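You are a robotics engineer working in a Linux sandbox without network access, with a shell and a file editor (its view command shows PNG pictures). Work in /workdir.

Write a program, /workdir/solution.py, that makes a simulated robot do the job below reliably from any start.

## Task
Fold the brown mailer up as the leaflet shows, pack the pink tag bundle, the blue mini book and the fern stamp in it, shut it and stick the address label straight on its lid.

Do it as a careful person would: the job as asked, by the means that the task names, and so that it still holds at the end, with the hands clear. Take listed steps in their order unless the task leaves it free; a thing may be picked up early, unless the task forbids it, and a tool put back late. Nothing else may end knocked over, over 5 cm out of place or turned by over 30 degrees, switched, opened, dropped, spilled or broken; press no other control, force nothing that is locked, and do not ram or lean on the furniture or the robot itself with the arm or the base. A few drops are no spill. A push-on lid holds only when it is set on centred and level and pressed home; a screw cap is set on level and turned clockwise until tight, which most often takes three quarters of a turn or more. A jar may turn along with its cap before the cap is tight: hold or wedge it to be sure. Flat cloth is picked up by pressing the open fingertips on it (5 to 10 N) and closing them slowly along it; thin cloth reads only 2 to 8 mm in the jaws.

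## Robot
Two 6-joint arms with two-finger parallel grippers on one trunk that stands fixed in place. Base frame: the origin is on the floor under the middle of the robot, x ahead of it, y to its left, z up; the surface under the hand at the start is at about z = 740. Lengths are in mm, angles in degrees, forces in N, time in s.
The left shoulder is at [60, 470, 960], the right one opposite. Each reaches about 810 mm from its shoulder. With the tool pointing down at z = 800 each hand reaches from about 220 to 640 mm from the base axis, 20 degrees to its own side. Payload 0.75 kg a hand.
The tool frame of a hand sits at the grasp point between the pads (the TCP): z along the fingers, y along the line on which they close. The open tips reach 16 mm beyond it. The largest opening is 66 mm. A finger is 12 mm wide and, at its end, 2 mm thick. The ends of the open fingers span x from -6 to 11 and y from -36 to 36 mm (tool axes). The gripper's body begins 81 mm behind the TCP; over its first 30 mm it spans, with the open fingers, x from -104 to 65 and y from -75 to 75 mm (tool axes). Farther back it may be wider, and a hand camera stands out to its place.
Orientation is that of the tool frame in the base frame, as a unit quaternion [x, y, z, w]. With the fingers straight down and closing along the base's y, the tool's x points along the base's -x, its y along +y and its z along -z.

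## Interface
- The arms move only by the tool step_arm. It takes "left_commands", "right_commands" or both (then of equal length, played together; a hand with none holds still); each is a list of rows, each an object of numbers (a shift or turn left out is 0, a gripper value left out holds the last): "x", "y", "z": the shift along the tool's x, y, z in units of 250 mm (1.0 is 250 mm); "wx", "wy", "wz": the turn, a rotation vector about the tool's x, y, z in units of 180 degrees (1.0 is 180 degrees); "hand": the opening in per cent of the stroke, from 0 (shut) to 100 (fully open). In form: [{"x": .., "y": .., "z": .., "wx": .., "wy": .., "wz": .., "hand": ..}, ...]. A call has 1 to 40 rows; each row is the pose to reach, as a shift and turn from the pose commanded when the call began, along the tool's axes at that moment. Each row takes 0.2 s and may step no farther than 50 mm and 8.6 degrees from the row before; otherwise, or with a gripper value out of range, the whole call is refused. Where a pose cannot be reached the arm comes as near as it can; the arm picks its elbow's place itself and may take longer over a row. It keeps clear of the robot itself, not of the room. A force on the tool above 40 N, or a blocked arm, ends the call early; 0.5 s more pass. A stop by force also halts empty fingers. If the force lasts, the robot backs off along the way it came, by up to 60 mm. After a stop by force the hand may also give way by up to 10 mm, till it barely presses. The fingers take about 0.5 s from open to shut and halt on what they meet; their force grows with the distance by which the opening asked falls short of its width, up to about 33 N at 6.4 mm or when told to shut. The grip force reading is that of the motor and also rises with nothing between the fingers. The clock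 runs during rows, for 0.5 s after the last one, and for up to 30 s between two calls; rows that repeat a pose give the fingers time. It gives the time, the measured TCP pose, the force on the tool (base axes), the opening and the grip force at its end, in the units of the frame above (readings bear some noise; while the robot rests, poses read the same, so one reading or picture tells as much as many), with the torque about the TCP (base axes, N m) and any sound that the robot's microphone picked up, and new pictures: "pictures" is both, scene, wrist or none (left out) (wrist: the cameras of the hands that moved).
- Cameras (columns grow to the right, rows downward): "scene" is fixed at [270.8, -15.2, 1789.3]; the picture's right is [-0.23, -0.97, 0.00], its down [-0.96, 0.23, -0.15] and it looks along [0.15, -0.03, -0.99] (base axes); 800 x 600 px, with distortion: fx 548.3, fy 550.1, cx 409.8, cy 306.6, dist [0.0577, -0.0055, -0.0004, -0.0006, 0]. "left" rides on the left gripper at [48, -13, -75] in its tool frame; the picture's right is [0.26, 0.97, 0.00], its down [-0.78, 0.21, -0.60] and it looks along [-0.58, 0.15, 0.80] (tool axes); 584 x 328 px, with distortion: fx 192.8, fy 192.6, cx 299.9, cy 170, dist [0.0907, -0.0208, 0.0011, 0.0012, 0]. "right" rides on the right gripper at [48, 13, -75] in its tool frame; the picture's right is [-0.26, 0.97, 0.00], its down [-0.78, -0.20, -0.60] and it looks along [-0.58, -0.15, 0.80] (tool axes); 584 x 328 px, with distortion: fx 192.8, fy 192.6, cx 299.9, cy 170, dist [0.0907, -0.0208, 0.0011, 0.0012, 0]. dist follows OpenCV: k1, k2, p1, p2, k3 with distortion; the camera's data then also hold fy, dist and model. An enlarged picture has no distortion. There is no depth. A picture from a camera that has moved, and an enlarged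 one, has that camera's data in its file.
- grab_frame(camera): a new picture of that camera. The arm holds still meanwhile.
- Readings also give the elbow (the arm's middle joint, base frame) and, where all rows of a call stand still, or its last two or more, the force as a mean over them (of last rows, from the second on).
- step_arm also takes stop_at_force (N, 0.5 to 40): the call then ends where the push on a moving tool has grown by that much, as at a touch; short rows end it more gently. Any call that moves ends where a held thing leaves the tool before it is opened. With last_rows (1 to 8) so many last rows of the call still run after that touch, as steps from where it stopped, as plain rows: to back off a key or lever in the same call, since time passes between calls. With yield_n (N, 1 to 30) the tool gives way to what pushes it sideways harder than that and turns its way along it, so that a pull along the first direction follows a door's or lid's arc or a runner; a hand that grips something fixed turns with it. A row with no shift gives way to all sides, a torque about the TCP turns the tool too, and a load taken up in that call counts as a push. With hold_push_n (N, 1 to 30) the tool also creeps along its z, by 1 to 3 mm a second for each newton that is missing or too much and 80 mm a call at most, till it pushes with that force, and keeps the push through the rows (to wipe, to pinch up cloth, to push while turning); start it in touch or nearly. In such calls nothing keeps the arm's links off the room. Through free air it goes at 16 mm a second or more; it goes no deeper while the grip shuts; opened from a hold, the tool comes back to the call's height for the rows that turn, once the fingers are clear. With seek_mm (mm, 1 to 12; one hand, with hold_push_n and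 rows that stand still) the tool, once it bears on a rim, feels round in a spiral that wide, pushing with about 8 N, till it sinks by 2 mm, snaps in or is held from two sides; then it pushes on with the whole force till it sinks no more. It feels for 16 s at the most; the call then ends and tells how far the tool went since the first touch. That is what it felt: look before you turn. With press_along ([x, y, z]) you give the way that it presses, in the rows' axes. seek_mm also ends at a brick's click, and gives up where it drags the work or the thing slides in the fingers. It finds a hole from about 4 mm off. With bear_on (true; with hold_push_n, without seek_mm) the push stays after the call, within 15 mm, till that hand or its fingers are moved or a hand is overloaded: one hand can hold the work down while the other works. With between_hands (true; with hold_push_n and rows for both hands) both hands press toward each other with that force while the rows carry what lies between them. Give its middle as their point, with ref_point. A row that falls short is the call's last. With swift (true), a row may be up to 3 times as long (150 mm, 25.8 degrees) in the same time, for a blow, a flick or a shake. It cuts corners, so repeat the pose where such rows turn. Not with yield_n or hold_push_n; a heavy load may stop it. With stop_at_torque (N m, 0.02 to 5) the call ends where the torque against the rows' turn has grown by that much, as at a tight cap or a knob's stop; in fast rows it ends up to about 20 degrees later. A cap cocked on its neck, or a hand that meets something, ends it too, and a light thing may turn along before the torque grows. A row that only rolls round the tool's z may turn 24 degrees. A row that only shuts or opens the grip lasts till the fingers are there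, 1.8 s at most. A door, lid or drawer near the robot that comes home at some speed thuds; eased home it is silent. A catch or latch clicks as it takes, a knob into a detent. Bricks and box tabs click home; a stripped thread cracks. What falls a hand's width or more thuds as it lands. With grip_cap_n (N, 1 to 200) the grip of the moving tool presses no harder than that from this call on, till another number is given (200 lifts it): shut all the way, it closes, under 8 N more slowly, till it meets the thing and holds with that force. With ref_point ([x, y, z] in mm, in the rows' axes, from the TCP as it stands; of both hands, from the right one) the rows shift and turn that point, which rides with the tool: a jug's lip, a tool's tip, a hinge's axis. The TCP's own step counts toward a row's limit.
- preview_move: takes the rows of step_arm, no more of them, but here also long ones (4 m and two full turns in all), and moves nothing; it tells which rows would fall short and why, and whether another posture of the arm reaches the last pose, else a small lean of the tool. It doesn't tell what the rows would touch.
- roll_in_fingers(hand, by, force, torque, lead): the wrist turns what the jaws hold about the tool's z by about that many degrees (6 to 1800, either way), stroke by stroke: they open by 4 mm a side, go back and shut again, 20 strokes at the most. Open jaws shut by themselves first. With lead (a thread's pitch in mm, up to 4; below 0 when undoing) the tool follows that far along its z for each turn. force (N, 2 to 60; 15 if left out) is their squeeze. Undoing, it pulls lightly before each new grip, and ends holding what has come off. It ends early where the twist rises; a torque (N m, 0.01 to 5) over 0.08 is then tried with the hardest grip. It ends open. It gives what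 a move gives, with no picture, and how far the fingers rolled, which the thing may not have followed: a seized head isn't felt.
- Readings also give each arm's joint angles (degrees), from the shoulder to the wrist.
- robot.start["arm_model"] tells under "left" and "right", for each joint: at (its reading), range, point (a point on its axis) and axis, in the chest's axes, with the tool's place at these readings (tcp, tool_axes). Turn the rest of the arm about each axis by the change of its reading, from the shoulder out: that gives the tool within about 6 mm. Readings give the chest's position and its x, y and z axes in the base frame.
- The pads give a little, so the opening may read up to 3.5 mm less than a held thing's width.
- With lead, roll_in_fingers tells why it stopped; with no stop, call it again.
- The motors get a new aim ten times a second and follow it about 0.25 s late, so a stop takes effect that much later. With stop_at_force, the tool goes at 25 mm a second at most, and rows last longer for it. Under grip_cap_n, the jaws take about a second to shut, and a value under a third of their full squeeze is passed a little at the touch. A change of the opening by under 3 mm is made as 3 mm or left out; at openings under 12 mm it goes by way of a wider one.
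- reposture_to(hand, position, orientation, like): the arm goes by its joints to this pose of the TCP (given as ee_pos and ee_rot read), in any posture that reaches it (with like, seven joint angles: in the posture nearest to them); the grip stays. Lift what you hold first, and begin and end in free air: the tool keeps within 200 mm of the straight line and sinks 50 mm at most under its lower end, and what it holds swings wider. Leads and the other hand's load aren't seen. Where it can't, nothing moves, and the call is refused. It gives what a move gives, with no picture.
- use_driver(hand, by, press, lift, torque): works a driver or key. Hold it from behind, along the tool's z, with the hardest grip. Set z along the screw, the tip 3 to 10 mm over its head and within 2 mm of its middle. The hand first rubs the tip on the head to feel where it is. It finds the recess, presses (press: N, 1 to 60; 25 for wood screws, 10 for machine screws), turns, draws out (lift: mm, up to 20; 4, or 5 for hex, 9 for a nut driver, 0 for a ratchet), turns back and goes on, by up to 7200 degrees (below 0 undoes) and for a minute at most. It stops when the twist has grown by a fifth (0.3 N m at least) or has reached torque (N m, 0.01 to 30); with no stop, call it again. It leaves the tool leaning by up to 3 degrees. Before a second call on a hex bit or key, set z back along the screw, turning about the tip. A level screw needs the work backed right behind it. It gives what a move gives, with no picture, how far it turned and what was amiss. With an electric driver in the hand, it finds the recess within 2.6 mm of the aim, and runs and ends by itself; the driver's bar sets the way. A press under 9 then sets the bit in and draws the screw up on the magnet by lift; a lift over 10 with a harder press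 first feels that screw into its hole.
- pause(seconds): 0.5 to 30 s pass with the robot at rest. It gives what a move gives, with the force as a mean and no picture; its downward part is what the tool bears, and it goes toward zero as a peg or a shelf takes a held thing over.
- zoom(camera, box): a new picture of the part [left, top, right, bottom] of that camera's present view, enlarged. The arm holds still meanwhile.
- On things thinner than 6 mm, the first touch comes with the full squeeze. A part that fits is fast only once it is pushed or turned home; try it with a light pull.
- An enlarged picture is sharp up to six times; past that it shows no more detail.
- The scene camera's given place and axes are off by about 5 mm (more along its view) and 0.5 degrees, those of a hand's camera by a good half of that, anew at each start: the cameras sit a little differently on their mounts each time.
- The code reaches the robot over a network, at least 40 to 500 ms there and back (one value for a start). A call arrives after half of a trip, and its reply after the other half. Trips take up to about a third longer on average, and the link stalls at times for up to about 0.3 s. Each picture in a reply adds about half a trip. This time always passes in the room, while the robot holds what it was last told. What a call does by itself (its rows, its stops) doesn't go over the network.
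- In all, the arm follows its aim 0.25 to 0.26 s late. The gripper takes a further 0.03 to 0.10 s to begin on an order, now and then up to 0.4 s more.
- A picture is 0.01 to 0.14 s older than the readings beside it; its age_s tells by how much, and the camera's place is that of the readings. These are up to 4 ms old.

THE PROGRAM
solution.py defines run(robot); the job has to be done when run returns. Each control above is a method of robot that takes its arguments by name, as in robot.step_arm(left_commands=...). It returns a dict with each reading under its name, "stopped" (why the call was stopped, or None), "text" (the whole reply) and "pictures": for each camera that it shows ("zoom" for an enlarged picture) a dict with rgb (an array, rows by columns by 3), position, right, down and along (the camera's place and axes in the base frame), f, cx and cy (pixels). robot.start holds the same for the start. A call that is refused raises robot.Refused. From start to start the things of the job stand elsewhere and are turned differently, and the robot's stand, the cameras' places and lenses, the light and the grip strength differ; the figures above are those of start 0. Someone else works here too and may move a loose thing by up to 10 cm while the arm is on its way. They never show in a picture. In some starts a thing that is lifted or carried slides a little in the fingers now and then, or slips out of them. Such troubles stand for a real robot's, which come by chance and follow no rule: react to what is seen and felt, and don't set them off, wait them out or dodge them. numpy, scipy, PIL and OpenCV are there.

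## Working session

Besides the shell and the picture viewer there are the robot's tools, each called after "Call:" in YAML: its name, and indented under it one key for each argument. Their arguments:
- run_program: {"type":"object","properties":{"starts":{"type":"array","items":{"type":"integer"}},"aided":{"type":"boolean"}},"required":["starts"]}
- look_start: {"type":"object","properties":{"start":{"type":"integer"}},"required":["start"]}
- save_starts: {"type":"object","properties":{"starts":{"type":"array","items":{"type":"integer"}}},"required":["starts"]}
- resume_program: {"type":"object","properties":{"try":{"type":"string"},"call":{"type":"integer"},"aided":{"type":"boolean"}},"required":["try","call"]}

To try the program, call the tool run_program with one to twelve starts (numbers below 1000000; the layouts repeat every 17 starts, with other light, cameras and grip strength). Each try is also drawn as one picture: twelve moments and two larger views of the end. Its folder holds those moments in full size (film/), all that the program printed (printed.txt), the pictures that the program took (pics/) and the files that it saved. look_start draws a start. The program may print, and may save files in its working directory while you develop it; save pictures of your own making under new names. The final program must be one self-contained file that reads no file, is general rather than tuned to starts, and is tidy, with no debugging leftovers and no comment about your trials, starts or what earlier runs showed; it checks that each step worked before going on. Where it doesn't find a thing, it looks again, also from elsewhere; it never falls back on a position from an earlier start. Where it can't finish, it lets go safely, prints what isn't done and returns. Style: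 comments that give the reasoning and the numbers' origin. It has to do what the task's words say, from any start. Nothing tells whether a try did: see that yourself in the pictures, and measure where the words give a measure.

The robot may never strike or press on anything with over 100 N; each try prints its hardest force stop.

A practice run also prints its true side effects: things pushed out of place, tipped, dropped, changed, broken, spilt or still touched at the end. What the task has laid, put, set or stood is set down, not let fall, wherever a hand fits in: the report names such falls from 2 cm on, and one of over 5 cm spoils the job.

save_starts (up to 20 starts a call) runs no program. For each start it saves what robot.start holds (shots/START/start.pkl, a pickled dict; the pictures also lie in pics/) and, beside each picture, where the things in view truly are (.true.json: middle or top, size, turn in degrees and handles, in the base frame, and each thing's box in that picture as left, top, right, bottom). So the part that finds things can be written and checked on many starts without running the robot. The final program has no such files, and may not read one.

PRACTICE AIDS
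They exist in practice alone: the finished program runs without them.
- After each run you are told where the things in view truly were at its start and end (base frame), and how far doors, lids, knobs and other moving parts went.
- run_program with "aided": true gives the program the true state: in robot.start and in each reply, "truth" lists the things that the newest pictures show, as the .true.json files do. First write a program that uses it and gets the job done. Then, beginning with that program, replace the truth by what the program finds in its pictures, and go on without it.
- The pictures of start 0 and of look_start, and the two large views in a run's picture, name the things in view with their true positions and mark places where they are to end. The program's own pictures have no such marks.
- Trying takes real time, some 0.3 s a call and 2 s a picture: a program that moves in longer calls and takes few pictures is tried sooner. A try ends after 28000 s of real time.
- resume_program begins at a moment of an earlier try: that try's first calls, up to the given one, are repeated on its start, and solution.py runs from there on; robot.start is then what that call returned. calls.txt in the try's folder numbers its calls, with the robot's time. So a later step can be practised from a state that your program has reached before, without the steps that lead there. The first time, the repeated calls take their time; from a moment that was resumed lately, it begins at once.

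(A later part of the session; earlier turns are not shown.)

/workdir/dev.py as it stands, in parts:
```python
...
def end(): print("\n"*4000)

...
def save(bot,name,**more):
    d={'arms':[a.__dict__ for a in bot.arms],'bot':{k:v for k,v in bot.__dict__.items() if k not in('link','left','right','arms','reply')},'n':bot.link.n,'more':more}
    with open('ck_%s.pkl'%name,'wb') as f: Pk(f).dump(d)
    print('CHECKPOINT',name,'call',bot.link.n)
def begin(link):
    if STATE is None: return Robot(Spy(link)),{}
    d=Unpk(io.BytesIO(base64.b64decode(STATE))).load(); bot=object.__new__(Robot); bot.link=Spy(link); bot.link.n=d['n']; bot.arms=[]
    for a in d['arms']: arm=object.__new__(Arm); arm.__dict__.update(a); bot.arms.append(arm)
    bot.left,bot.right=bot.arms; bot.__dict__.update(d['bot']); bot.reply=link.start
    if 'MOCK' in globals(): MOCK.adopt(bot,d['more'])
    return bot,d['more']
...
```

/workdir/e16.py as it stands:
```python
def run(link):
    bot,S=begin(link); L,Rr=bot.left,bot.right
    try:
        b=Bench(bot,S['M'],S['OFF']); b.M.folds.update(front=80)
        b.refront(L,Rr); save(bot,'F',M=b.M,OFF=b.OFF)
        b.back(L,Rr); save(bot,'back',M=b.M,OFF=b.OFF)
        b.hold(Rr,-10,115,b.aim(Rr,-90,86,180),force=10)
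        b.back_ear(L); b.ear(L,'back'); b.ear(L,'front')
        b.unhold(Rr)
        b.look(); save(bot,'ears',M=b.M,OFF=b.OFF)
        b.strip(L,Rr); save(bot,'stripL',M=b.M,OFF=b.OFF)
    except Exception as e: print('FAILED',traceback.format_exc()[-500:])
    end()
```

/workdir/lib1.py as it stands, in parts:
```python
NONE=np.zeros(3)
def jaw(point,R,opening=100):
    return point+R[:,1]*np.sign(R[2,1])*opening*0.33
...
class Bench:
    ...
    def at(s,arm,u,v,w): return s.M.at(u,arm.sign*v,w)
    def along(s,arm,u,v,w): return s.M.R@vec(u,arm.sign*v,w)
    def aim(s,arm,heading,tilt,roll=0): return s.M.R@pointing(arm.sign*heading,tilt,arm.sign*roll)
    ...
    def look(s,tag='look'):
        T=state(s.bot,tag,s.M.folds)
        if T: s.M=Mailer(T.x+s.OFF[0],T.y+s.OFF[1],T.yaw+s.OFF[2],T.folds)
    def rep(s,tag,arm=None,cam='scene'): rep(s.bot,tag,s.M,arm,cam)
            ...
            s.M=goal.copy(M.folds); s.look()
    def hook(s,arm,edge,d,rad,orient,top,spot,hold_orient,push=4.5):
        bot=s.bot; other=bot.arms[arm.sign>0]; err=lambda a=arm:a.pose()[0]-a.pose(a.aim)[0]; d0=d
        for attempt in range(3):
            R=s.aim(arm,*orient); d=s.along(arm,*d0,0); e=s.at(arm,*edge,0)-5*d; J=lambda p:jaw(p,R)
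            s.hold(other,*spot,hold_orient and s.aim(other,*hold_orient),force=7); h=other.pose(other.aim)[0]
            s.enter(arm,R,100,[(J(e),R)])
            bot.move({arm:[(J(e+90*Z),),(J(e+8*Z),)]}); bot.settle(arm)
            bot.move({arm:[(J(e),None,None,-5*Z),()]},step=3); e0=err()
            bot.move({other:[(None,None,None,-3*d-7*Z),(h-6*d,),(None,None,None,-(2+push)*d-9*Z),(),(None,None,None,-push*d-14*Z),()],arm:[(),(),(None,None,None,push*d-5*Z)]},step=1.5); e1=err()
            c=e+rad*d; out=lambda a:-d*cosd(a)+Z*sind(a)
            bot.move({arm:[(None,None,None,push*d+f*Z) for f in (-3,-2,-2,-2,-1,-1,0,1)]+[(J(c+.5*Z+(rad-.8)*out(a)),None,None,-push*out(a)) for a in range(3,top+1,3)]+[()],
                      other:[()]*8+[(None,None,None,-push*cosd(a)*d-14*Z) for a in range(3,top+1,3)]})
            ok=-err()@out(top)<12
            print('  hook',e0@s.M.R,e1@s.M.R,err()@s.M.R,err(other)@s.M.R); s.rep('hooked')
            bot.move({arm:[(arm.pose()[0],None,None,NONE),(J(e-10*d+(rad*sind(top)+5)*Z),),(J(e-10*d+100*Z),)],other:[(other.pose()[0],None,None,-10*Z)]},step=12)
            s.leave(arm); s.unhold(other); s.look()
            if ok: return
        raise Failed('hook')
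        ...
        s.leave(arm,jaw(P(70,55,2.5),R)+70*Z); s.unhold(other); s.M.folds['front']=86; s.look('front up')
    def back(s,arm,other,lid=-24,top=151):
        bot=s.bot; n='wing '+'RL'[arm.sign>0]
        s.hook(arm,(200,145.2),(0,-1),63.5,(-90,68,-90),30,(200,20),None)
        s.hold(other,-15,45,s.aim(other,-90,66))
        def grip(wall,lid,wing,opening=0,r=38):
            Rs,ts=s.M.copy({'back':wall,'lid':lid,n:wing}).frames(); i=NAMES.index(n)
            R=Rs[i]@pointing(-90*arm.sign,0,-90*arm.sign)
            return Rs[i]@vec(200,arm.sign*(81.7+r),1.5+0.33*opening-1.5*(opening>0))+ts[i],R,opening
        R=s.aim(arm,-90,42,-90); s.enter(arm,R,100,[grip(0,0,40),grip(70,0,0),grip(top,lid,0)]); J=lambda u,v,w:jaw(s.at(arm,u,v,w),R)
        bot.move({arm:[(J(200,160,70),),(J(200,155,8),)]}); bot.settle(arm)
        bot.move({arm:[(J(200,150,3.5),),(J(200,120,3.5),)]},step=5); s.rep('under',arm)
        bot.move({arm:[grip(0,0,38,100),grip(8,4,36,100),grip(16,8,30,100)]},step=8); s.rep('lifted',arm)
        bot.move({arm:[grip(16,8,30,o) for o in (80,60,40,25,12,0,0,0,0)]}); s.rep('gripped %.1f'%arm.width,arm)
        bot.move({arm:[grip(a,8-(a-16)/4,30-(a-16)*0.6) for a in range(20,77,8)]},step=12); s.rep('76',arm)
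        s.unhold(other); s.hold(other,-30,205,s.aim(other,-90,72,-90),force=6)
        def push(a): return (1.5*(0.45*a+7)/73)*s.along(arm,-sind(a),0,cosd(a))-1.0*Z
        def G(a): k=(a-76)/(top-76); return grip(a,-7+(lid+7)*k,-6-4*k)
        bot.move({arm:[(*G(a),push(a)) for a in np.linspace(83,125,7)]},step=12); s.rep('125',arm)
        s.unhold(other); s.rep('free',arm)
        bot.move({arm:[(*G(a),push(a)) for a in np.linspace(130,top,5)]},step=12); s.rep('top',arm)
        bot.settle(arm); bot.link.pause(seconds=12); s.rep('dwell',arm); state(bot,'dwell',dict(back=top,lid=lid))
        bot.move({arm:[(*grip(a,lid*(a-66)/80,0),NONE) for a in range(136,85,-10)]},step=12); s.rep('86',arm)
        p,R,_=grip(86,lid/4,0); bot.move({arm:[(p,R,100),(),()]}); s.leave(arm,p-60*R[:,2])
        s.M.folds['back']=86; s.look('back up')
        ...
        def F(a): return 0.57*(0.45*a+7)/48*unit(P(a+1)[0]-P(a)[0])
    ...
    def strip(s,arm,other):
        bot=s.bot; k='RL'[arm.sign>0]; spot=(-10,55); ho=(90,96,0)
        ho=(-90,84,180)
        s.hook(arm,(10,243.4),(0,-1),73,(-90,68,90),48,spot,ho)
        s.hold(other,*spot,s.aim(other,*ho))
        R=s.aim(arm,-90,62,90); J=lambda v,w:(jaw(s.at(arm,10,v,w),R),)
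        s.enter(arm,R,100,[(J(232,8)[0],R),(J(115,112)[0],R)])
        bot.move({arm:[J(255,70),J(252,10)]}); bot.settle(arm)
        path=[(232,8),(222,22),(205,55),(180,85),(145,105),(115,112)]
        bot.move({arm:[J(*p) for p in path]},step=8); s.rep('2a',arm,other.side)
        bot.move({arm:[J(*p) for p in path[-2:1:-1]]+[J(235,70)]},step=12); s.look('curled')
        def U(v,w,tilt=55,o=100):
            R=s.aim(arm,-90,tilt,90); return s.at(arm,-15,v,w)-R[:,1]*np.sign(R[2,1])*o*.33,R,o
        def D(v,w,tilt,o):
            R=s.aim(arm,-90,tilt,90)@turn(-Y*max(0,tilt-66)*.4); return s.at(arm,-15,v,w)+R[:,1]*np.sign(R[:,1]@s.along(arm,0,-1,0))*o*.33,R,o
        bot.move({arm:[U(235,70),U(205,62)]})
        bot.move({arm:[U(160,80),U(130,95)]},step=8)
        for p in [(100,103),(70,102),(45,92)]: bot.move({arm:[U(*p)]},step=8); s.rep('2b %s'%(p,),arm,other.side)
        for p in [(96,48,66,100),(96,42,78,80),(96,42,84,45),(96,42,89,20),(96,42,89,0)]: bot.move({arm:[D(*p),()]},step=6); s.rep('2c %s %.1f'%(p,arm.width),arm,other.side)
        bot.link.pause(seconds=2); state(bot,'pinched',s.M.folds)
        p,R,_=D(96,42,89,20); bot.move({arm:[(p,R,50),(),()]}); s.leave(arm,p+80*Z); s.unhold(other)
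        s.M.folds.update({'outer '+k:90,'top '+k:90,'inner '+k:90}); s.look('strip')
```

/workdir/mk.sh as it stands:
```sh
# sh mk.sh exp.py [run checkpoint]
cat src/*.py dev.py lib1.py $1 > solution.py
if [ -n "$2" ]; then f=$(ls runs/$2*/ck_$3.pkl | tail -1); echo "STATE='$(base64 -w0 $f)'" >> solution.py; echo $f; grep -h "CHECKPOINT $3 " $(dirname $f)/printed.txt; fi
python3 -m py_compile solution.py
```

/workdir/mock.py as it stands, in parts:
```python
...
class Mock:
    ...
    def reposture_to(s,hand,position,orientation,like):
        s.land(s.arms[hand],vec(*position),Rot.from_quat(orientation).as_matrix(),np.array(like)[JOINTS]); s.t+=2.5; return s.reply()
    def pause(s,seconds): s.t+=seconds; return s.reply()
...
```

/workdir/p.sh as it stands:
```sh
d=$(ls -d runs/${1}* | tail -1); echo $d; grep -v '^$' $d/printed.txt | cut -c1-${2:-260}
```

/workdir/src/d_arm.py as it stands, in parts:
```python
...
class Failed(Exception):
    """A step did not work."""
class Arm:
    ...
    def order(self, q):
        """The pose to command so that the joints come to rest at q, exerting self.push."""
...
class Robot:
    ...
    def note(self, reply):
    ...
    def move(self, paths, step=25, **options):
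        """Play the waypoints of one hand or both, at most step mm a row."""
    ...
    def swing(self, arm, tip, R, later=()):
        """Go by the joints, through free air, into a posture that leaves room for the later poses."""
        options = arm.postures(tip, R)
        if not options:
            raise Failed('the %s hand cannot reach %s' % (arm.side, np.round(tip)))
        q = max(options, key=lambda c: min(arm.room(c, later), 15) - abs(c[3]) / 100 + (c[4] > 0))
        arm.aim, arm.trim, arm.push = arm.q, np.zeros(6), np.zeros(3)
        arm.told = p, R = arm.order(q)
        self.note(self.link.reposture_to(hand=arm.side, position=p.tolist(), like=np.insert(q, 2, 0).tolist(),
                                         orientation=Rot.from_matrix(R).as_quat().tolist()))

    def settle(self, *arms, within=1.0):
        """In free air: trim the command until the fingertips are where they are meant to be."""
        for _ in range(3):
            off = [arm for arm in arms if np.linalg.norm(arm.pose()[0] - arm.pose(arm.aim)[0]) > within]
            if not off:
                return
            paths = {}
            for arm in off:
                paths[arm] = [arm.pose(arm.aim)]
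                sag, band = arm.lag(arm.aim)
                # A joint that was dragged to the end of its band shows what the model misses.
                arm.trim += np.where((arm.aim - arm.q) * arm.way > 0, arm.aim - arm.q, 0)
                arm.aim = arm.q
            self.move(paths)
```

Call:
resume_program:
  try: "021_start16"
  call: 177
  aided: true

```text
start 16: the program ran to its end; ended at 633 s after 202 calls; force stops 0; side effects: parcel is still touched; picture: runs/026_start16/film.png
truly, at the start (base frame, mm): brown mailer middle [332.0, -29.0, 741.0], turned -87.0 degrees; pink tag bundle middle [447.0, 401.0, 748.0], turned -108.0 degrees; brown mailer inside top [336.0, -29.0, 743.0], turned -87.0 degrees; blue mini book middle [540.0, 340.0, 748.0], turned 75.0 degrees; fern stamp middle [297.0, 290.0, 748.0], turned -36.0 degrees; address label middle [380.0, -379.0, 815.0], turned -65.0 degrees; brown mailer back wall middle [430.0, -23.0, 741.0], turned to -0.0 degrees (shut 90.0, open 0.0); brown mailer front wall middle [234.0, -35.0, 741.0], turned to 0.0 degrees (shut 90.0, open 0.0); brown mailer right outer wall middle [339.0, -159.0, 741.0], turned to 0.0 degrees (shut 90.0, open 0.0); brown mailer right back ear middle [435.0, -141.0, 741.0], turned to 0.0 degrees (shut 90.0, open 0.0); brown mailer right front ear middle [242.0, -152.0, 741.0], turned to -0.0 degrees (shut 90.0, open 0.0); brown mailer left outer wall middle [324.0, 101.0, 741.0], turned to 0.0 degrees (shut 90.0, open 0.0); brown mailer right wall top middle [342.0, -199.0, 741.0], turned to 0.0 degrees (shut 90.0, open 0.0); brown mailer left back ear middle [421.0, 94.0, 741.0], turned to 0.0 degrees (shut 90.0, open 0.0); brown mailer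 left front ear middle [228.0, 83.0, 741.0], turned to -0.0 degrees (shut 90.0, open 0.0); brown mailer lid middle [526.0, -18.0, 741.0], turned to -0.0 degrees (shut 90.0, open 0.0)
truly, at the end (base frame, mm): brown mailer middle [298.0, -11.0, 741.0], turned -95.0 degrees; pink tag bundle middle [447.0, 401.0, 748.0], turned -108.0 degrees; brown mailer inside top [302.0, -12.0, 743.0], turned -95.0 degrees; blue mini book middle [540.0, 340.0, 748.0], turned 75.0 degrees; fern stamp middle [297.0, 290.0, 748.0], turned -36.0 degrees; address label middle [380.0, -379.0, 815.0], turned -65.0 degrees; brown mailer right outer wall middle [287.0, -141.0, 742.0], turned to 0.0 degrees (shut 90.0, open 0.0); brown mailer front wall middle [235.0, -6.0, 778.0], turned to 87.0 degrees (shut 90.0, open 0.0); brown mailer right front ear middle [221.0, -123.0, 776.0], turned to -8.9 degrees (shut 90.0, open 0.0); brown mailer right back ear middle [356.0, -134.0, 776.0], turned to -1.1 degrees (shut 90.0, open 0.0); brown mailer back wall middle [365.0, -17.0, 778.0], turned to 80.9 degrees (shut 90.0, open 0.0); brown mailer right wall top middle [284.0, -181.0, 742.0], turned to 0.6 degrees (shut 90.0, open 0.0); brown mailer right inner wall middle [281.0, -220.0, 742.0], turned to 0.5 degrees (shut 90.0, open 0.0); brown mailer left front ear middle [270.0, 82.0, 778.0], turned to 88.0 degrees (shut 90.0, open 0.0); brown mailer right lid wing middle [373.0, -127.0, 873.0], turned to -0.7 degrees (shut 90.0, open 0.0); brown mailer lid middle [381.0, -18.0, 873.0], turned to -1.1 degrees (shut 90.0, open 0.0)
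truly, parts that move: brown mailer back wall turns from 90 (shut) to 0 (open) degrees: -0 at the start, -0 to 140.8 on the way, 80.9 at the end; brown mailer front wall turns from 90 (shut) to 0 (open) degrees: 0 at the start, 0 to 146.1 on the way, 87 at the end; brown mailer right outer wall turns from 90 (shut) to 0 (open) degrees: 0 at the start, -4.1 to 1.1 on the way, 0 at the end; brown mailer right back ear turns from 90 (shut) to 0 (open) degrees: 0 at the start, -1.1 to 0 on the way, -1.1 at the end; brown mailer right front ear turns from 90 (shut) to 0 (open) degrees: -0 at the start, -26.5 to -0 on the way, -8.9 at the end; brown mailer left outer wall turns from 90 (shut) to 0 (open) degrees: 0 at the start, 0 to 2.3 on the way, 0 at the end; brown mailer right wall top turns from 90 (shut) to 0 (open) degrees: 0 at the start, -1.1 to 1.7 on the way, 0.6 at the end; brown mailer left back ear turns from 90 (shut) to 0 (open) degrees: 0 at the start, -9.8 to 143 on the way, 82.1 at the end
```

```bash
cd /workdir && sh p.sh 026 200 | sed 's/frontear/fe/g; s/backear/be/g'
```

```text
runs/026_start16
191 dwell  tip [17. 46. 39.] err [ 1.7  0.7 -0.7] F [-1.  4.  7.] front=146 feL=-26 feR=-26 @304,-18,741 y-2 t0
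197 front up front=87 feL=-12 feR=-12 @304,-18 y-2 ? []
CHECKPOINT F call 197
  hook [ 1.5  2.1 -1.5] [ 1.8  1.1 -0.4] [-17.5 -21.5   0.8] [-1.9  2.6 -0.3]
213 hooked  wingL=4 @302,-12,742 y-1 t0
219 look front=87 feL=-12 feR=-12 @302,-12 y-1 ? []
  hook [-4.6  3.3 -1.9] [-4.   3.1 -0.9] [-7.1 -7.4 -2.3] [-4.8  8.2 -0.7]
235 hooked  wingL=42 @297,-3,742 y0 t0
241 look front=87 feL=-12 feR=-12 @297,-3 y0 ? []
256 under  tip [202. 100.  28.] err [1.8 2.2 0.4] F [-6.  4.  3.] front=86 feR=-12 wingL=18 @297,-2,741 y0 t0
258 lifted  tip [175. 101.  87.] err [ 1.9  2.  -3.6] F [ 5. -3. -6.] back=14 front=86 feR=-12 lid=7 wingL=34 @297,-2,741 y0 t0
260 gripped 1.8  tip [187. 117.  64.] err [ 3.1  2.1 -1.5] F [-4.  3.  3.] back=14 front=86 feR=-12 lid=10 wingL=31 @298,-3,741 y-1 t0
262 76  tip [114. 125. 129.] err [ 7.8  5.8 -3.2] F [-2.  2.  2.] back=69 front=86 feR=-12 lid=2 wingL=-2 @298,-2,741 y-1 t0
271 125  tip [ 19. 127. 135.] err [12.8  7.7  9.1] F [ 3. 12.  7.] feL=-12 feR=-12 wingL=-5 @283,-2,741 y-1 t0
273 free  tip [  8. 118. 132.] err [ 2.3 -0.8  6.8] F [4. 2. 3.] back=108 feL=-12 wingL=-5 @278,-10,741 y-2 t0
275 top  tip [-40. 117.  99.] err [-3.5 -2.2  6.3] F [-2.  3. 14.] back=138 beL=-3 front=86 feL=-12 lid=-6 wingL=-2 @278,-16,741 y-5 t0
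280 dwell  tip [-38. 119.  94.] err [-1.5 -0.6  0.9] F [-3. -2. 14.] back=141 beL=-10 front=86 feL=-12 lid=-8 wingL=2 @280,-15,742 y-8 t0
283 dwell front=86 back=141 lid=-8 feL=-12 beL=-10 wingL=2 @280,-15 y-8 ? []
285 86  tip [ 91. 123. 137.] err [13.4  2.9 -1.4] F [-2. -1.  8.] lid=2 outerL=2 topL=6 wingL=10 @297,-16,762 y-6 t8
290 back up front=85 back=80 lid=-2 feL=-12 wingL=9 feR=-9 @299,-13 y-5 ? []
CHECKPOINT back call 290
303 behind  tip [ 84. 138.  30.] err [-0.1  0.4 -0.1] F [ 4. -3. -4.] feR=-9 wingL=9 @299,-13,742 y-5 t0
305 60  tip [ 31. 119.  40.] err [1.8 0.8 0.4] F [ 5. -1.  0.] beL=52 feR=-9 wingL=9 @299,-13,743 y-5 t1
307 125  tip [25. 67. 36.] err [0.3 0.7 0.6] F [-2.  4.  3.] back=73 beL=119 feL=-12 feR=-9 @299,-13,742 y-5 t0
312 back ear L front=86 back=73 wingL=9 feR=-9 @299,-13 y-5 ? ['front ear L', 'back ear L', 'outer L', 'top L', 'inner L']
316 straddle  tip [ 36. 106.  57.] err [-0.8  0.5  0.3] F [-4.  4.  2.] beL=61 feL=-12 feR=-9 wingL=9 @299,-13,742 y-5 t0
318 grip 1.8  tip [ 37. 106.  57.] err [ 0.3 -0.1  0.2] F [-4.  3.  3.] beL=68 feL=-12 feR=-9 wingL=9 @299,-13,741 y-5 t0
323 back ear L  tip [38. 53. 50.] err [-2.3 -1.8  1.8] F [-7.  8.  3.] back=84 beL=142 front=86 feR=-9 lid=-10 wingL=9 @298,-12,742 y-4 t0
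327 dwell front=86 back=84 lid=-10 feL=-12 beL=143 wingL=9 feR=-9 @297,-12 y-4 ? ['top L', 'inner L', 'wing R']
332 stood  tip [18. 89. 47.] err [-0.2 -0.8  0.4] F [-6.  5. 10.] back=90 beL=90 front=86 feL=-12 feR=-9 wingL=9 @299,-12,741 y-5 t0
337 back ear L front=86 back=81 wingL=9 outerL=-5 topL=14 feR=-9 @299,-12 y-5 ? ['front ear L', 'back ear L']
344 straddle  tip [-67. 131.  44.] err [ 0.9 -1.3  0.9] F [ 2. -5. -4.] beL=82 feL=-12 feR=-9 @299,-12,742 y-5 t0
346 grip 1.8  tip [-67. 133.  44.] err [0.9 0.3 0.8] F [ 3. -4. -0.] beL=82 feL=-4 feR=-9 @299,-12,742 y-5 t0
352 front ear L  tip [-41.  52.  47.] err [ 0.9 -2.1  1.5] F [ 5. -7.  7.] back=81 beL=82 front=84 feL=147 feR=-9 @299,-12,741 y-5 t0
356 dwell front=84 back=81 feL=147 beL=82 feR=-9 @299,-12 y-5 ? ['wing L', 'inner L']
362 stood  tip [-18.  90.  44.] err [ 0.5 -0.1  0.4] F [ 6. -4. 10.] beL=82 front=90 feL=90 feR=-9 @298,-12,741 y-5 t0
367 front ear L front=87 back=81 wingL=9 topL=3 feR=-9 @298,-12 y-5 ? ['front ear L', 'back ear L']
371 look front=88 back=82 lid=-3 feL=88 beL=82 wingL=9 feR=-9 @298,-12 y-5 ? []
CHECKPOINT ears call 371
FAILED ^^^^^^^^^^^^^^^^^^^^^^^^^
                                     orientation=Rot.from_matrix(R).as_quat().tolist()))
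                                     ^^^^^^^^^^^^^^^^^^^^^^^^^^^^^^^^^^^^^^^^^^^^^^^^^^
  File "solution.py", line 657, in g
    r=f(**k); s.n+=1
           ~~~~~~~~~~~~^^
Refused: it found no way there; nothing moved
```

```bash
cd /workdir
python3 - <<'E'
s=open('src/d_arm.py').read()
a=s.index("        arm.aim, arm.trim, arm.push = arm.q, np.zeros(6), np.zeros(3)\n        arm.told = p, R = arm.order(q)"); b=s.index("    def settle")
s=s[:a]+'''        self.repose(arm, q)

    def repose(self, arm, q, splits=3):
        """Go to these joint angles; where the robot finds no way, go by way of their half."""
        start = arm.q
        arm.aim, arm.trim, arm.push = start, np.zeros(6), np.zeros(3)
        p, R = arm.order(q)
        try:
            self.note(self.link.reposture_to(hand=arm.side, position=p.tolist(), like=np.insert(q, 2, 0).tolist(),
                                             orientation=Rot.from_matrix(R).as_quat().tolist()))
            arm.told = p, R
        except self.link.Refused as refusal:
            arm.aim = start
            if not splits:
                raise Failed(str(refusal))
            self.repose(arm, (start + q) / 2, splits - 1)
            self.repose(arm, q, splits - 1)

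'''+s[b:]
open('src/d_arm.py','w').write(s)
s=open('lib1.py').read()
s=s.replace("lid=-24,top=151","lid=-30,top=159")
s=s.replace("[(*grip(a,lid*(a-66)/80,0),NONE) for a in range(136,85,-10)]","[(*G(a),NONE) for a in np.linspace(top-10,104,5)]").replace("p,R,_=grip(86,lid/4,0);","p,R,_=G(104);")
open('lib1.py','w').write(s)
E
cat > e17.py <<'E'
def run(link):
    bot,S=begin(link); L,Rr=bot.left,bot.right
    try:
        b=Bench(bot,S['M'],S['OFF'])
        b.strip(L,Rr); save(bot,'stripL',M=b.M,OFF=b.OFF)
    except Exception as e: print('FAILED',traceback.format_exc()[-500:])
    end()
E
sh mk.sh e17.py 026 ears && python3 mock.py 16 | grep -v '@332' | cut -c1-200
```

```text
runs/026_start16/ck_ears.pkl
CHECKPOINT ears call 371
  hook [-0.1  0.1 -0.1] [-0.1  0.1 -0.1] [-0.2  0.1 -0.1] [-0.3  0.  -0.1]
MOCK call 412 hands near 29.0
MOCK call 424 hands near 20.0
MOCK call 425 left limit [  47.   11.  101. -171.  -73.   41.]
CHECKPOINT stripL call 429
start 16 t 84 calls 58
```

Call:
resume_program:
  try: "026_start16"
  call: 371
  aided: true

```text
start 16: the program ran to its end; ended at 718 s after 68 calls; force stops 0; side effects: none; picture: runs/027_start16/film.png
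truly, at the start (base frame, mm): brown mailer middle [332.0, -29.0, 741.0], turned -87.0 degrees; pink tag bundle middle [447.0, 401.0, 748.0], turned -108.0 degrees; brown mailer inside top [336.0, -29.0, 743.0], turned -87.0 degrees; blue mini book middle [540.0, 340.0, 748.0], turned 75.0 degrees; fern stamp middle [297.0, 290.0, 748.0], turned -36.0 degrees; address label middle [380.0, -379.0, 815.0], turned -65.0 degrees; brown mailer back wall middle [430.0, -23.0, 741.0], turned to -0.0 degrees (shut 90.0, open 0.0); brown mailer front wall middle [234.0, -35.0, 741.0], turned to 0.0 degrees (shut 90.0, open 0.0); brown mailer right outer wall middle [339.0, -159.0, 741.0], turned to 0.0 degrees (shut 90.0, open 0.0); brown mailer right back ear middle [435.0, -141.0, 741.0], turned to 0.0 degrees (shut 90.0, open 0.0); brown mailer right front ear middle [242.0, -152.0, 741.0], turned to -0.0 degrees (shut 90.0, open 0.0); brown mailer left outer wall middle [324.0, 101.0, 741.0], turned to 0.0 degrees (shut 90.0, open 0.0); brown mailer right wall top middle [342.0, -199.0, 741.0], turned to 0.0 degrees (shut 90.0, open 0.0); brown mailer left back ear middle [421.0, 94.0, 741.0], turned to 0.0 degrees (shut 90.0, open 0.0); brown mailer left front ear middle [228.0, 83.0, 741.0], turned to -0.0 degrees (shut 90.0, open 0.0); brown mailer lid middle [526.0, -18.0, 741.0], turned to -0.0 degrees (shut 90.0, open 0.0)
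truly, at the end (base frame, mm): brown mailer middle [300.0, -3.0, 741.0], turned -95.0 degrees; pink tag bundle middle [447.0, 401.0, 748.0], turned -108.0 degrees; brown mailer inside top [304.0, -4.0, 743.0], turned -95.0 degrees; blue mini book middle [540.0, 340.0, 748.0], turned 75.0 degrees; fern stamp middle [297.0, 290.0, 748.0], turned -36.0 degrees; address label middle [380.0, -379.0, 815.0], turned -65.0 degrees; brown mailer left lid wing middle [393.0, 97.0, 873.0], turned to 9.3 degrees (shut 90.0, open 0.0); brown mailer right lid wing middle [377.0, -120.0, 872.0], turned to -0.7 degrees (shut 90.0, open 0.0); brown mailer left inner wall middle [319.0, 205.0, 744.0], turned to -0.2 degrees (shut 90.0, open 0.0); brown mailer right inner wall middle [280.0, -211.0, 742.0], turned to 0.5 degrees (shut 90.0, open 0.0); brown mailer left wall top middle [316.0, 166.0, 744.0], turned to -0.6 degrees (shut 90.0, open 0.0); brown mailer right wall top middle [284.0, -172.0, 742.0], turned to 0.6 degrees (shut 90.0, open 0.0); brown mailer right front ear middle [220.0, -113.0, 776.0], turned to -8.9 degrees (shut 90.0, open 0.0); brown mailer left front ear middle [271.0, 91.0, 779.0], turned to 88.0 degrees (shut 90.0, open 0.0); brown mailer left back ear middle [350.0, 87.0, 781.0], turned to 81.4 degrees (shut 90.0, open 0.0); brown mailer right back ear middle [357.0, -127.0, 776.0], turned to -1.0 degrees (shut 90.0, open 0.0)
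truly, parts that move: brown mailer back wall turns from 90 (shut) to 0 (open) degrees: -0 at the start, -0 to 140.8 on the way, 78.9 at the end; brown mailer front wall turns from 90 (shut) to 0 (open) degrees: 0 at the start, 0 to 146.1 on the way, 84.8 at the end; brown mailer right outer wall turns from 90 (shut) to 0 (open) degrees: 0 at the start, -4.1 to 1.1 on the way, 0 at the end; brown mailer right back ear turns from 90 (shut) to 0 (open) degrees: 0 at the start, -1.1 to 0 on the way, -1 at the end; brown mailer right front ear turns from 90 (shut) to 0 (open) degrees: -0 at the start, -26.5 to -0 on the way, -8.9 at the end; brown mailer left outer wall turns from 90 (shut) to 0 (open) degrees: 0 at the start, 0 to 16.7 on the way, 1.7 at the end; brown mailer right wall top turns from 90 (shut) to 0 (open) degrees: 0 at the start, -1.1 to 1.7 on the way, 0.6 at the end; brown mailer left back ear turns from 90 (shut) to 0 (open) degrees: 0 at the start, -9.8 to 143.1 on the way, 81.4 at the end
```

```bash
cd /workdir && sh p.sh 027 200 | sed 's/frontear/fe/g; s/backear/be/g'
```

```text
runs/027_start16
  hook [ 2.2  1.7 -0.6] [ 2.2  1.  -0.6] [-4.2 -1.5 -0.7] [-1.1  1.6  0.4]
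386 hooked  back=79 beL=81 front=87 feL=88 feR=-9 innerL=12 outerL=17 topL=12 @299,-4,741 y-5 t0
392 look front=88 back=80 lid=-3 feL=88 beL=81 wingL=9 outerL=2 feR=-9 @299,-4 y-5 ? []
407 2a  tip [ 10.  85. 125.] err [ 0.2 -1.2 -2.8] F [-5.  3. -0.] back=79 beL=81 front=87 feL=88 feR=-9 wingL=9 @300,-3,741 y-5 t0
411 curled front=87 back=79 lid=-2 wingL=9 outerL=2 feR=-9 @300,-3 y-5 ? ['front ear L', 'back ear L', 'wing R', 'inner R']
415 2b (100, 103)  tip [-14. 128.  82.] err [ 0.8  0.7 -2.2] F [-4.  3.  2.] back=79 beL=81 front=87 feL=88 feR=-9 outerL=2 @300,-3,741 y-5 t0
417 2b (70, 102)  tip [-14.  97.  82.] err [ 1.4 -0.3 -1. ] F [-4.  4.  2.] back=79 beL=81 front=87 feL=88 feR=-9 outerL=2 wingL=9 @300,-3,741 y-5 t0
419 2b (45, 92)  tip [-14.  73.  70.] err [ 1.4  0.9 -3. ] F [-2.  4.  1.] back=79 beL=81 front=87 feL=88 feR=-9 outerL=2 wingL=9 @300,-3,741 y-5 t0
421 2c (96, 48, 66, 100) 65.8  tip [-15.  65.  59.] err [ 0.  -1.  -2.5] F [-3.  5.  1.] back=79 beL=81 front=87 feL=88 feR=-9 outerL=2 @300,-3,741 y-5 t0
423 2c (96, 42, 78, 80) 52.8  tip [-15.  69.  44.] err [-0.5 -1.4 -3.6] F [-3.  5.  2.] back=79 beL=81 front=86 feL=88 feR=-9 outerL=2 @300,-3,741 y-5 t0
425 2c (96, 42, 84, 45) 29.7  tip [-16.  79.  41.] err [-1.1 -1.9 -2.8] F [-4.  5.  2.] back=79 beL=81 front=86 feL=88 feR=-9 outerL=2 @300,-3,741 y-5 t0
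427 2c (96, 42, 89, 20) 12.8  tip [-16.  88.  40.] err [-0.7 -1.4 -2.6] F [-4.  5.  1.] back=79 beL=81 front=85 feL=88 feR=-9 outerL=2 @300,-3,741 y-5 t0
429 2c (96, 42, 89, 0) 2.0  tip [-16.  90.  40.] err [-1.1 -5.9 -2. ] F [ 5. -9. -0.] back=79 beL=81 front=85 feL=88 feR=-9 outerL=2 @300,-3,741 y-5 t0
433 pinched front=85 back=79 lid=-2 feL=88 beL=81 wingL=9 outerL=2 feR=-9 @300,-3 y-5 ? ['inner L', 'wing R', 'inner R']
439 strip front=85 back=80 lid=-3 feL=88 beL=81 wingL=9 outerL=2 feR=-9 @300,-3 y-5 ? []
CHECKPOINT stripL call 439
```

```bash
cd /workdir
python3 - <<'E'
s=open('lib1.py').read()
s=s.replace("hold_orient,push=4.5):","hold_orient,push=4.5,then=None):").replace("for attempt in range(3):","for attempt in range(6):")
s=s.replace("s.rep('hooked')\n","s.rep('hooked')\n            if ok and then: return then(R)\n")
a=s.index("        s.hook(arm,(10,243.4)"); b=s.index("        def U(v,w")
s=s[:a]+'''        def sweep(_):
            R=s.aim(arm,-90,62,90); J=lambda v,w:(jaw(s.at(arm,10,v,w),R),R); d=s.along(arm,0,-1,0)
            path=[(205,62),(180,85),(145,103),(115,108),(95,108)]
            bot.move({arm:[(*J(*p),None,f*d) for p,f in zip(path,(2,1,.6,.6,.6))],other:[(None,None,None,d*-.5-14*Z)]},step=8); s.rep('2a',arm,other.side)
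            bot.link.pause(seconds=3)
            bot.move({arm:[(*J(*p),None,NONE) for p in path[-2:0:-1]]+[J(215,70),J(250,70)]},step=12); s.look('curled')
        s.hook(arm,(10,243.4),(0,-1),73,(-90,68,90),48,spot,ho,then=sweep)
'''+s[b:]
s=s.replace("bot.move({arm:[U(235,70),U(205,62)]})","bot.move({arm:[U(250,70),U(225,60),U(200,62)]})")
open('lib1.py','w').write(s)
E
sed -i "s/b.M.folds.update(front=80)//; /b.refront/d" e16.py
sh mk.sh e16.py 026 F && python3 mock.py 16 | grep -v '@332' | cut -c1-200
```

```text
runs/026_start16/ck_F.pkl
CHECKPOINT F call 197
  hook [-0.1  0.1 -0.1] [-0.1  0.1 -0.1] [-0.1  0.1 -0.1] [-0.1 -0.1 -0.1]
CHECKPOINT back call 253
MOCK call 277 hands near 29.0
MOCK call 283 hands near 21.0
MOCK call 298 hands near 30.0
CHECKPOINT ears call 315
  hook [-0.1  0.1 -0.1] [-0.1  0.1 -0.1] [-0.2  0.2 -0.1] [-0.3  0.  -0.1]
MOCK call 342 hands near 28.0
MOCK call 356 hands near 11.0
MOCK call 357 left limit [  43.    5.  106. -171.  -74.   40.]
CHECKPOINT stripL call 361
start 16 t 279 calls 164
```

```bash
cd /workdir && sed -i "s/spot=(-10,55)/spot=(-10,62)/" lib1.py && sh mk.sh e16.py 026 F
```

```text
runs/026_start16/ck_F.pkl
CHECKPOINT F call 197
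```

Call:
resume_program:
  try: "026_start16"
  call: 197
  aided: true

```text
start 16: the program ran to its end; ended at 534 s after 125 calls; force stops 0; side effects: parcel left front ear is still touched; parcel right side is still touched; picture: runs/028_start16/film.png
truly, at the start (base frame, mm): brown mailer middle [332.0, -29.0, 741.0], turned -87.0 degrees; pink tag bundle middle [447.0, 401.0, 748.0], turned -108.0 degrees; brown mailer inside top [336.0, -29.0, 743.0], turned -87.0 degrees; blue mini book middle [540.0, 340.0, 748.0], turned 75.0 degrees; fern stamp middle [297.0, 290.0, 748.0], turned -36.0 degrees; address label middle [380.0, -379.0, 815.0], turned -65.0 degrees; brown mailer back wall middle [430.0, -23.0, 741.0], turned to -0.0 degrees (shut 90.0, open 0.0); brown mailer front wall middle [234.0, -35.0, 741.0], turned to 0.0 degrees (shut 90.0, open 0.0); brown mailer right outer wall middle [339.0, -159.0, 741.0], turned to 0.0 degrees (shut 90.0, open 0.0); brown mailer right back ear middle [435.0, -141.0, 741.0], turned to 0.0 degrees (shut 90.0, open 0.0); brown mailer right front ear middle [242.0, -152.0, 741.0], turned to -0.0 degrees (shut 90.0, open 0.0); brown mailer left outer wall middle [324.0, 101.0, 741.0], turned to 0.0 degrees (shut 90.0, open 0.0); brown mailer right wall top middle [342.0, -199.0, 741.0], turned to 0.0 degrees (shut 90.0, open 0.0); brown mailer left back ear middle [421.0, 94.0, 741.0], turned to 0.0 degrees (shut 90.0, open 0.0); brown mailer left front ear middle [228.0, 83.0, 741.0], turned to -0.0 degrees (shut 90.0, open 0.0); brown mailer lid middle [526.0, -18.0, 741.0], turned to -0.0 degrees (shut 90.0, open 0.0)
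truly, at the end (base frame, mm): brown mailer middle [313.0, -18.0, 742.0], turned -99.0 degrees; pink tag bundle middle [447.0, 401.0, 748.0], turned -108.0 degrees; brown mailer inside top [317.0, -19.0, 743.0], turned -99.0 degrees; blue mini book middle [540.0, 340.0, 748.0], turned 75.0 degrees; fern stamp middle [297.0, 290.0, 748.0], turned -36.0 degrees; address label middle [380.0, -379.0, 815.0], turned -65.0 degrees; brown mailer right outer wall middle [293.0, -146.0, 741.0], turned to 0.0 degrees (shut 90.0, open 0.0); brown mailer left front ear middle [265.0, 108.0, 776.0], turned to -4.4 degrees (shut 90.0, open 0.0); brown mailer right wall top middle [286.0, -186.0, 741.0], turned to 0.0 degrees (shut 90.0, open 0.0); brown mailer right front ear middle [225.0, -123.0, 776.0], turned to -12.0 degrees (shut 90.0, open 0.0); brown mailer right back ear middle [364.0, -144.0, 776.0], turned to -13.0 degrees (shut 90.0, open 0.0); brown mailer left outer wall middle [333.0, 110.0, 742.0], turned to -0.0 degrees (shut 90.0, open 0.0); brown mailer right inner wall middle [280.0, -225.0, 742.0], turned to 0.1 degrees (shut 90.0, open 0.0); brown mailer left wall top middle [339.0, 150.0, 742.0], turned to 0.0 degrees (shut 90.0, open 0.0); brown mailer left back ear middle [364.0, 69.0, 779.0], turned to 81.3 degrees (shut 90.0, open 0.0); brown mailer left inner wall middle [345.0, 189.0, 742.0], turned to 0.0 degrees (shut 90.0, open 0.0)
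truly, parts that move: brown mailer back wall turns from 90 (shut) to 0 (open) degrees: -0 at the start, -0 to 147.9 on the way, 85.1 at the end; brown mailer front wall turns from 90 (shut) to 0 (open) degrees: 0 at the start, 0 to 146.1 on the way, 85.1 at the end; brown mailer right outer wall turns from 90 (shut) to 0 (open) degrees: 0 at the start, -1.5 to 0.4 on the way, 0 at the end; brown mailer right back ear turns from 90 (shut) to 0 (open) degrees: 0 at the start, -13 to 0 on the way, -13 at the end; brown mailer right front ear turns from 90 (shut) to 0 (open) degrees: -0 at the start, -26.5 to -0 on the way, -12 at the end; brown mailer left outer wall turns from 90 (shut) to 0 (open) degrees: 0 at the start, 0 to 6.5 on the way, -0 at the end; brown mailer right wall top turns from 90 (shut) to 0 (open) degrees: 0 at the start, -0.2 to 0.6 on the way, 0 at the end; brown mailer left back ear turns from 90 (shut) to 0 (open) degrees: 0 at the start, -27.8 to 143.5 on the way, 81.3 at the end
```

```bash
cd /workdir && sh p.sh 028 200 | sed 's/frontear/fe/g; s/backear/be/g; s/ feR=-[0-9]*//; s/ F \[[^]]*\]//'
```

```text
runs/028_start16
  hook [-0.4  2.1 -1.5] [-0.6  1.  -1.3] [1.  1.3 1.1] [-0.5  3.7 -0.1]
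212 hooked  wingL=31 @302,-11,742 y-2 t0
218 look front=85 feL=-12 @303,-11 y-2 ? []
232 under  tip [203. 101.  27.] err [ 2.8  2.9 -1.5] front=86 wingL=18 @303,-10,741 y-2 t0
234 lifted  tip [174. 102.  88.] err [ 1.6  2.6 -2.8] back=15 front=86 lid=8 wingL=28 @303,-10,741 y-2 t0
236 gripped 1.8  tip [187. 116.  65.] err [ 2.8  1.  -1. ] back=15 front=86 lid=9 wingL=30 @303,-11,741 y-2 t0
238 76  tip [113. 123. 130.] err [ 6.5  3.8 -1.7] back=69 front=86 lid=3 wingL=-3 @303,-10,741 y-2 t0
248 125  tip [ 16. 124. 138.] err [ 7.6  4.9 11.5] lid=6 wingL=-7 @288,-10,741 y-1 t0
250 free  tip [ 12. 120. 136.] err [ 2.9  0.7 10.2] back=105 feL=-12 lid=2 wingL=-7 @287,-14,741 y-1 t0
252 top  tip [-47. 117.  94.] err [-3.8 -1.7 11.2] back=140 beL=-6 front=86 feL=-12 wingL=-2 @287,-19,741 y-7 t0
257 dwell  tip [-44. 117.  84.] err [-1.6 -2.5  1.2] back=148 beL=-28 front=86 feL=-12 lid=-6 wingL=-4 @294,-22,741 y-8 t0
260 dwell front=86 back=148 lid=-6 feL=-12 beL=-28 wingL=-4 @294,-22 y-8 ? []
262 86  tip [ 67. 125. 131.] err [16.9  5.3 -6.8] back=106 beL=-13 feL=-12 lid=-17 outerL=6 wingL=3 @311,-18,753 y-9 t7
267 back up front=85 back=84 feL=-12 wingL=3 beR=-13 @312,-18 y-9 ? []
CHECKPOINT back call 267
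278 behind  tip [ 83. 138.  32.] err [ 0.6 -0.   0.1] beL=-11 beR=-13 wingL=3 @312,-18,741 y-9 t0
280 60  tip [ 28. 120.  36.] err [ 1.6  1.9 -1.6] beL=54 beR=-13 feL=-12 @312,-18,742 y-9 t0
282 125  tip [21. 67. 32.] err [-1.3  0.1 -0.6] back=77 beL=120 beR=-13 feL=-12 @312,-18,742 y-9 t0
287 back ear L front=86 back=77 lid=-5 wingL=3 outerL=-4 topL=10 beR=-13 @312,-18 y-9 ? ['front ear L', 'back ear L']
294 straddle  tip [ 33. 106.  56.] err [ 0.4 -0.   1.2] beL=61 beR=-13 feL=-12 wingL=3 @312,-18,742 y-9 t0
296 grip 1.8  tip [ 32. 106.  55.] err [-1.3  0.4  0.5] beL=68 beR=-13 feL=-12 wingL=3 @312,-18,741 y-9 t0
301 back ear L  tip [39. 54. 50.] err [-1.2 -1.4  1.1] back=84 beL=142 beR=-13 front=86 lid=-10 wingL=3 @312,-18,741 y-8 t0
305 dwell front=86 back=84 lid=-10 feL=-12 beL=142 wingL=3 beR=-13 @311,-18 y-8 ? ['top L', 'wing R']
310 stood  tip [18. 89. 47.] err [-0.6 -0.6  0.3] back=90 beL=90 beR=-13 front=86 feL=-12 wingL=3 @313,-18,741 y-9 t0
315 back ear L front=86 back=85 lid=-6 beL=81 wingL=3 outerL=-3 topL=8 beR=-13 @313,-18 y-9 ? ['front ear L']
320 straddle  tip [-68. 133.  42.] err [-0.2  0.2 -0.7] beL=81 beR=-13 front=86 feL=-12 @313,-18,741 y-9 t0
322 grip 1.8  tip [-67. 133.  42.] err [ 0.3  0.5 -0.8] beL=81 beR=-13 front=85 feL=-4 @313,-18,742 y-9 t0
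FAILED olution.py", line 877, in ear
    bot.move({arm:[P(a) for a in np.linspace(a0+10,top,int((top-a0)/10))]},step=12); bot.settle(arm); s.rep(n,arm,arm.side)
    ~~~~~~~~^^^^^^^^^^^^^^^^^^^^^^^^^^^^^^^^^^^^^^^^^^^^^^^^^^^^^^^^^^^^^^^^^^^^^^^
  File "solution.py", line 424, in move
    rows = self.plan(paths, step)
  File "solution.py", line 417, in plan
    raise Failed('the %s hand cannot reach %s' % (arm.side, np.round(goal[arm][0])))
<run_path>.Failed: the left hand cannot reach [276.  45. 785.]
```

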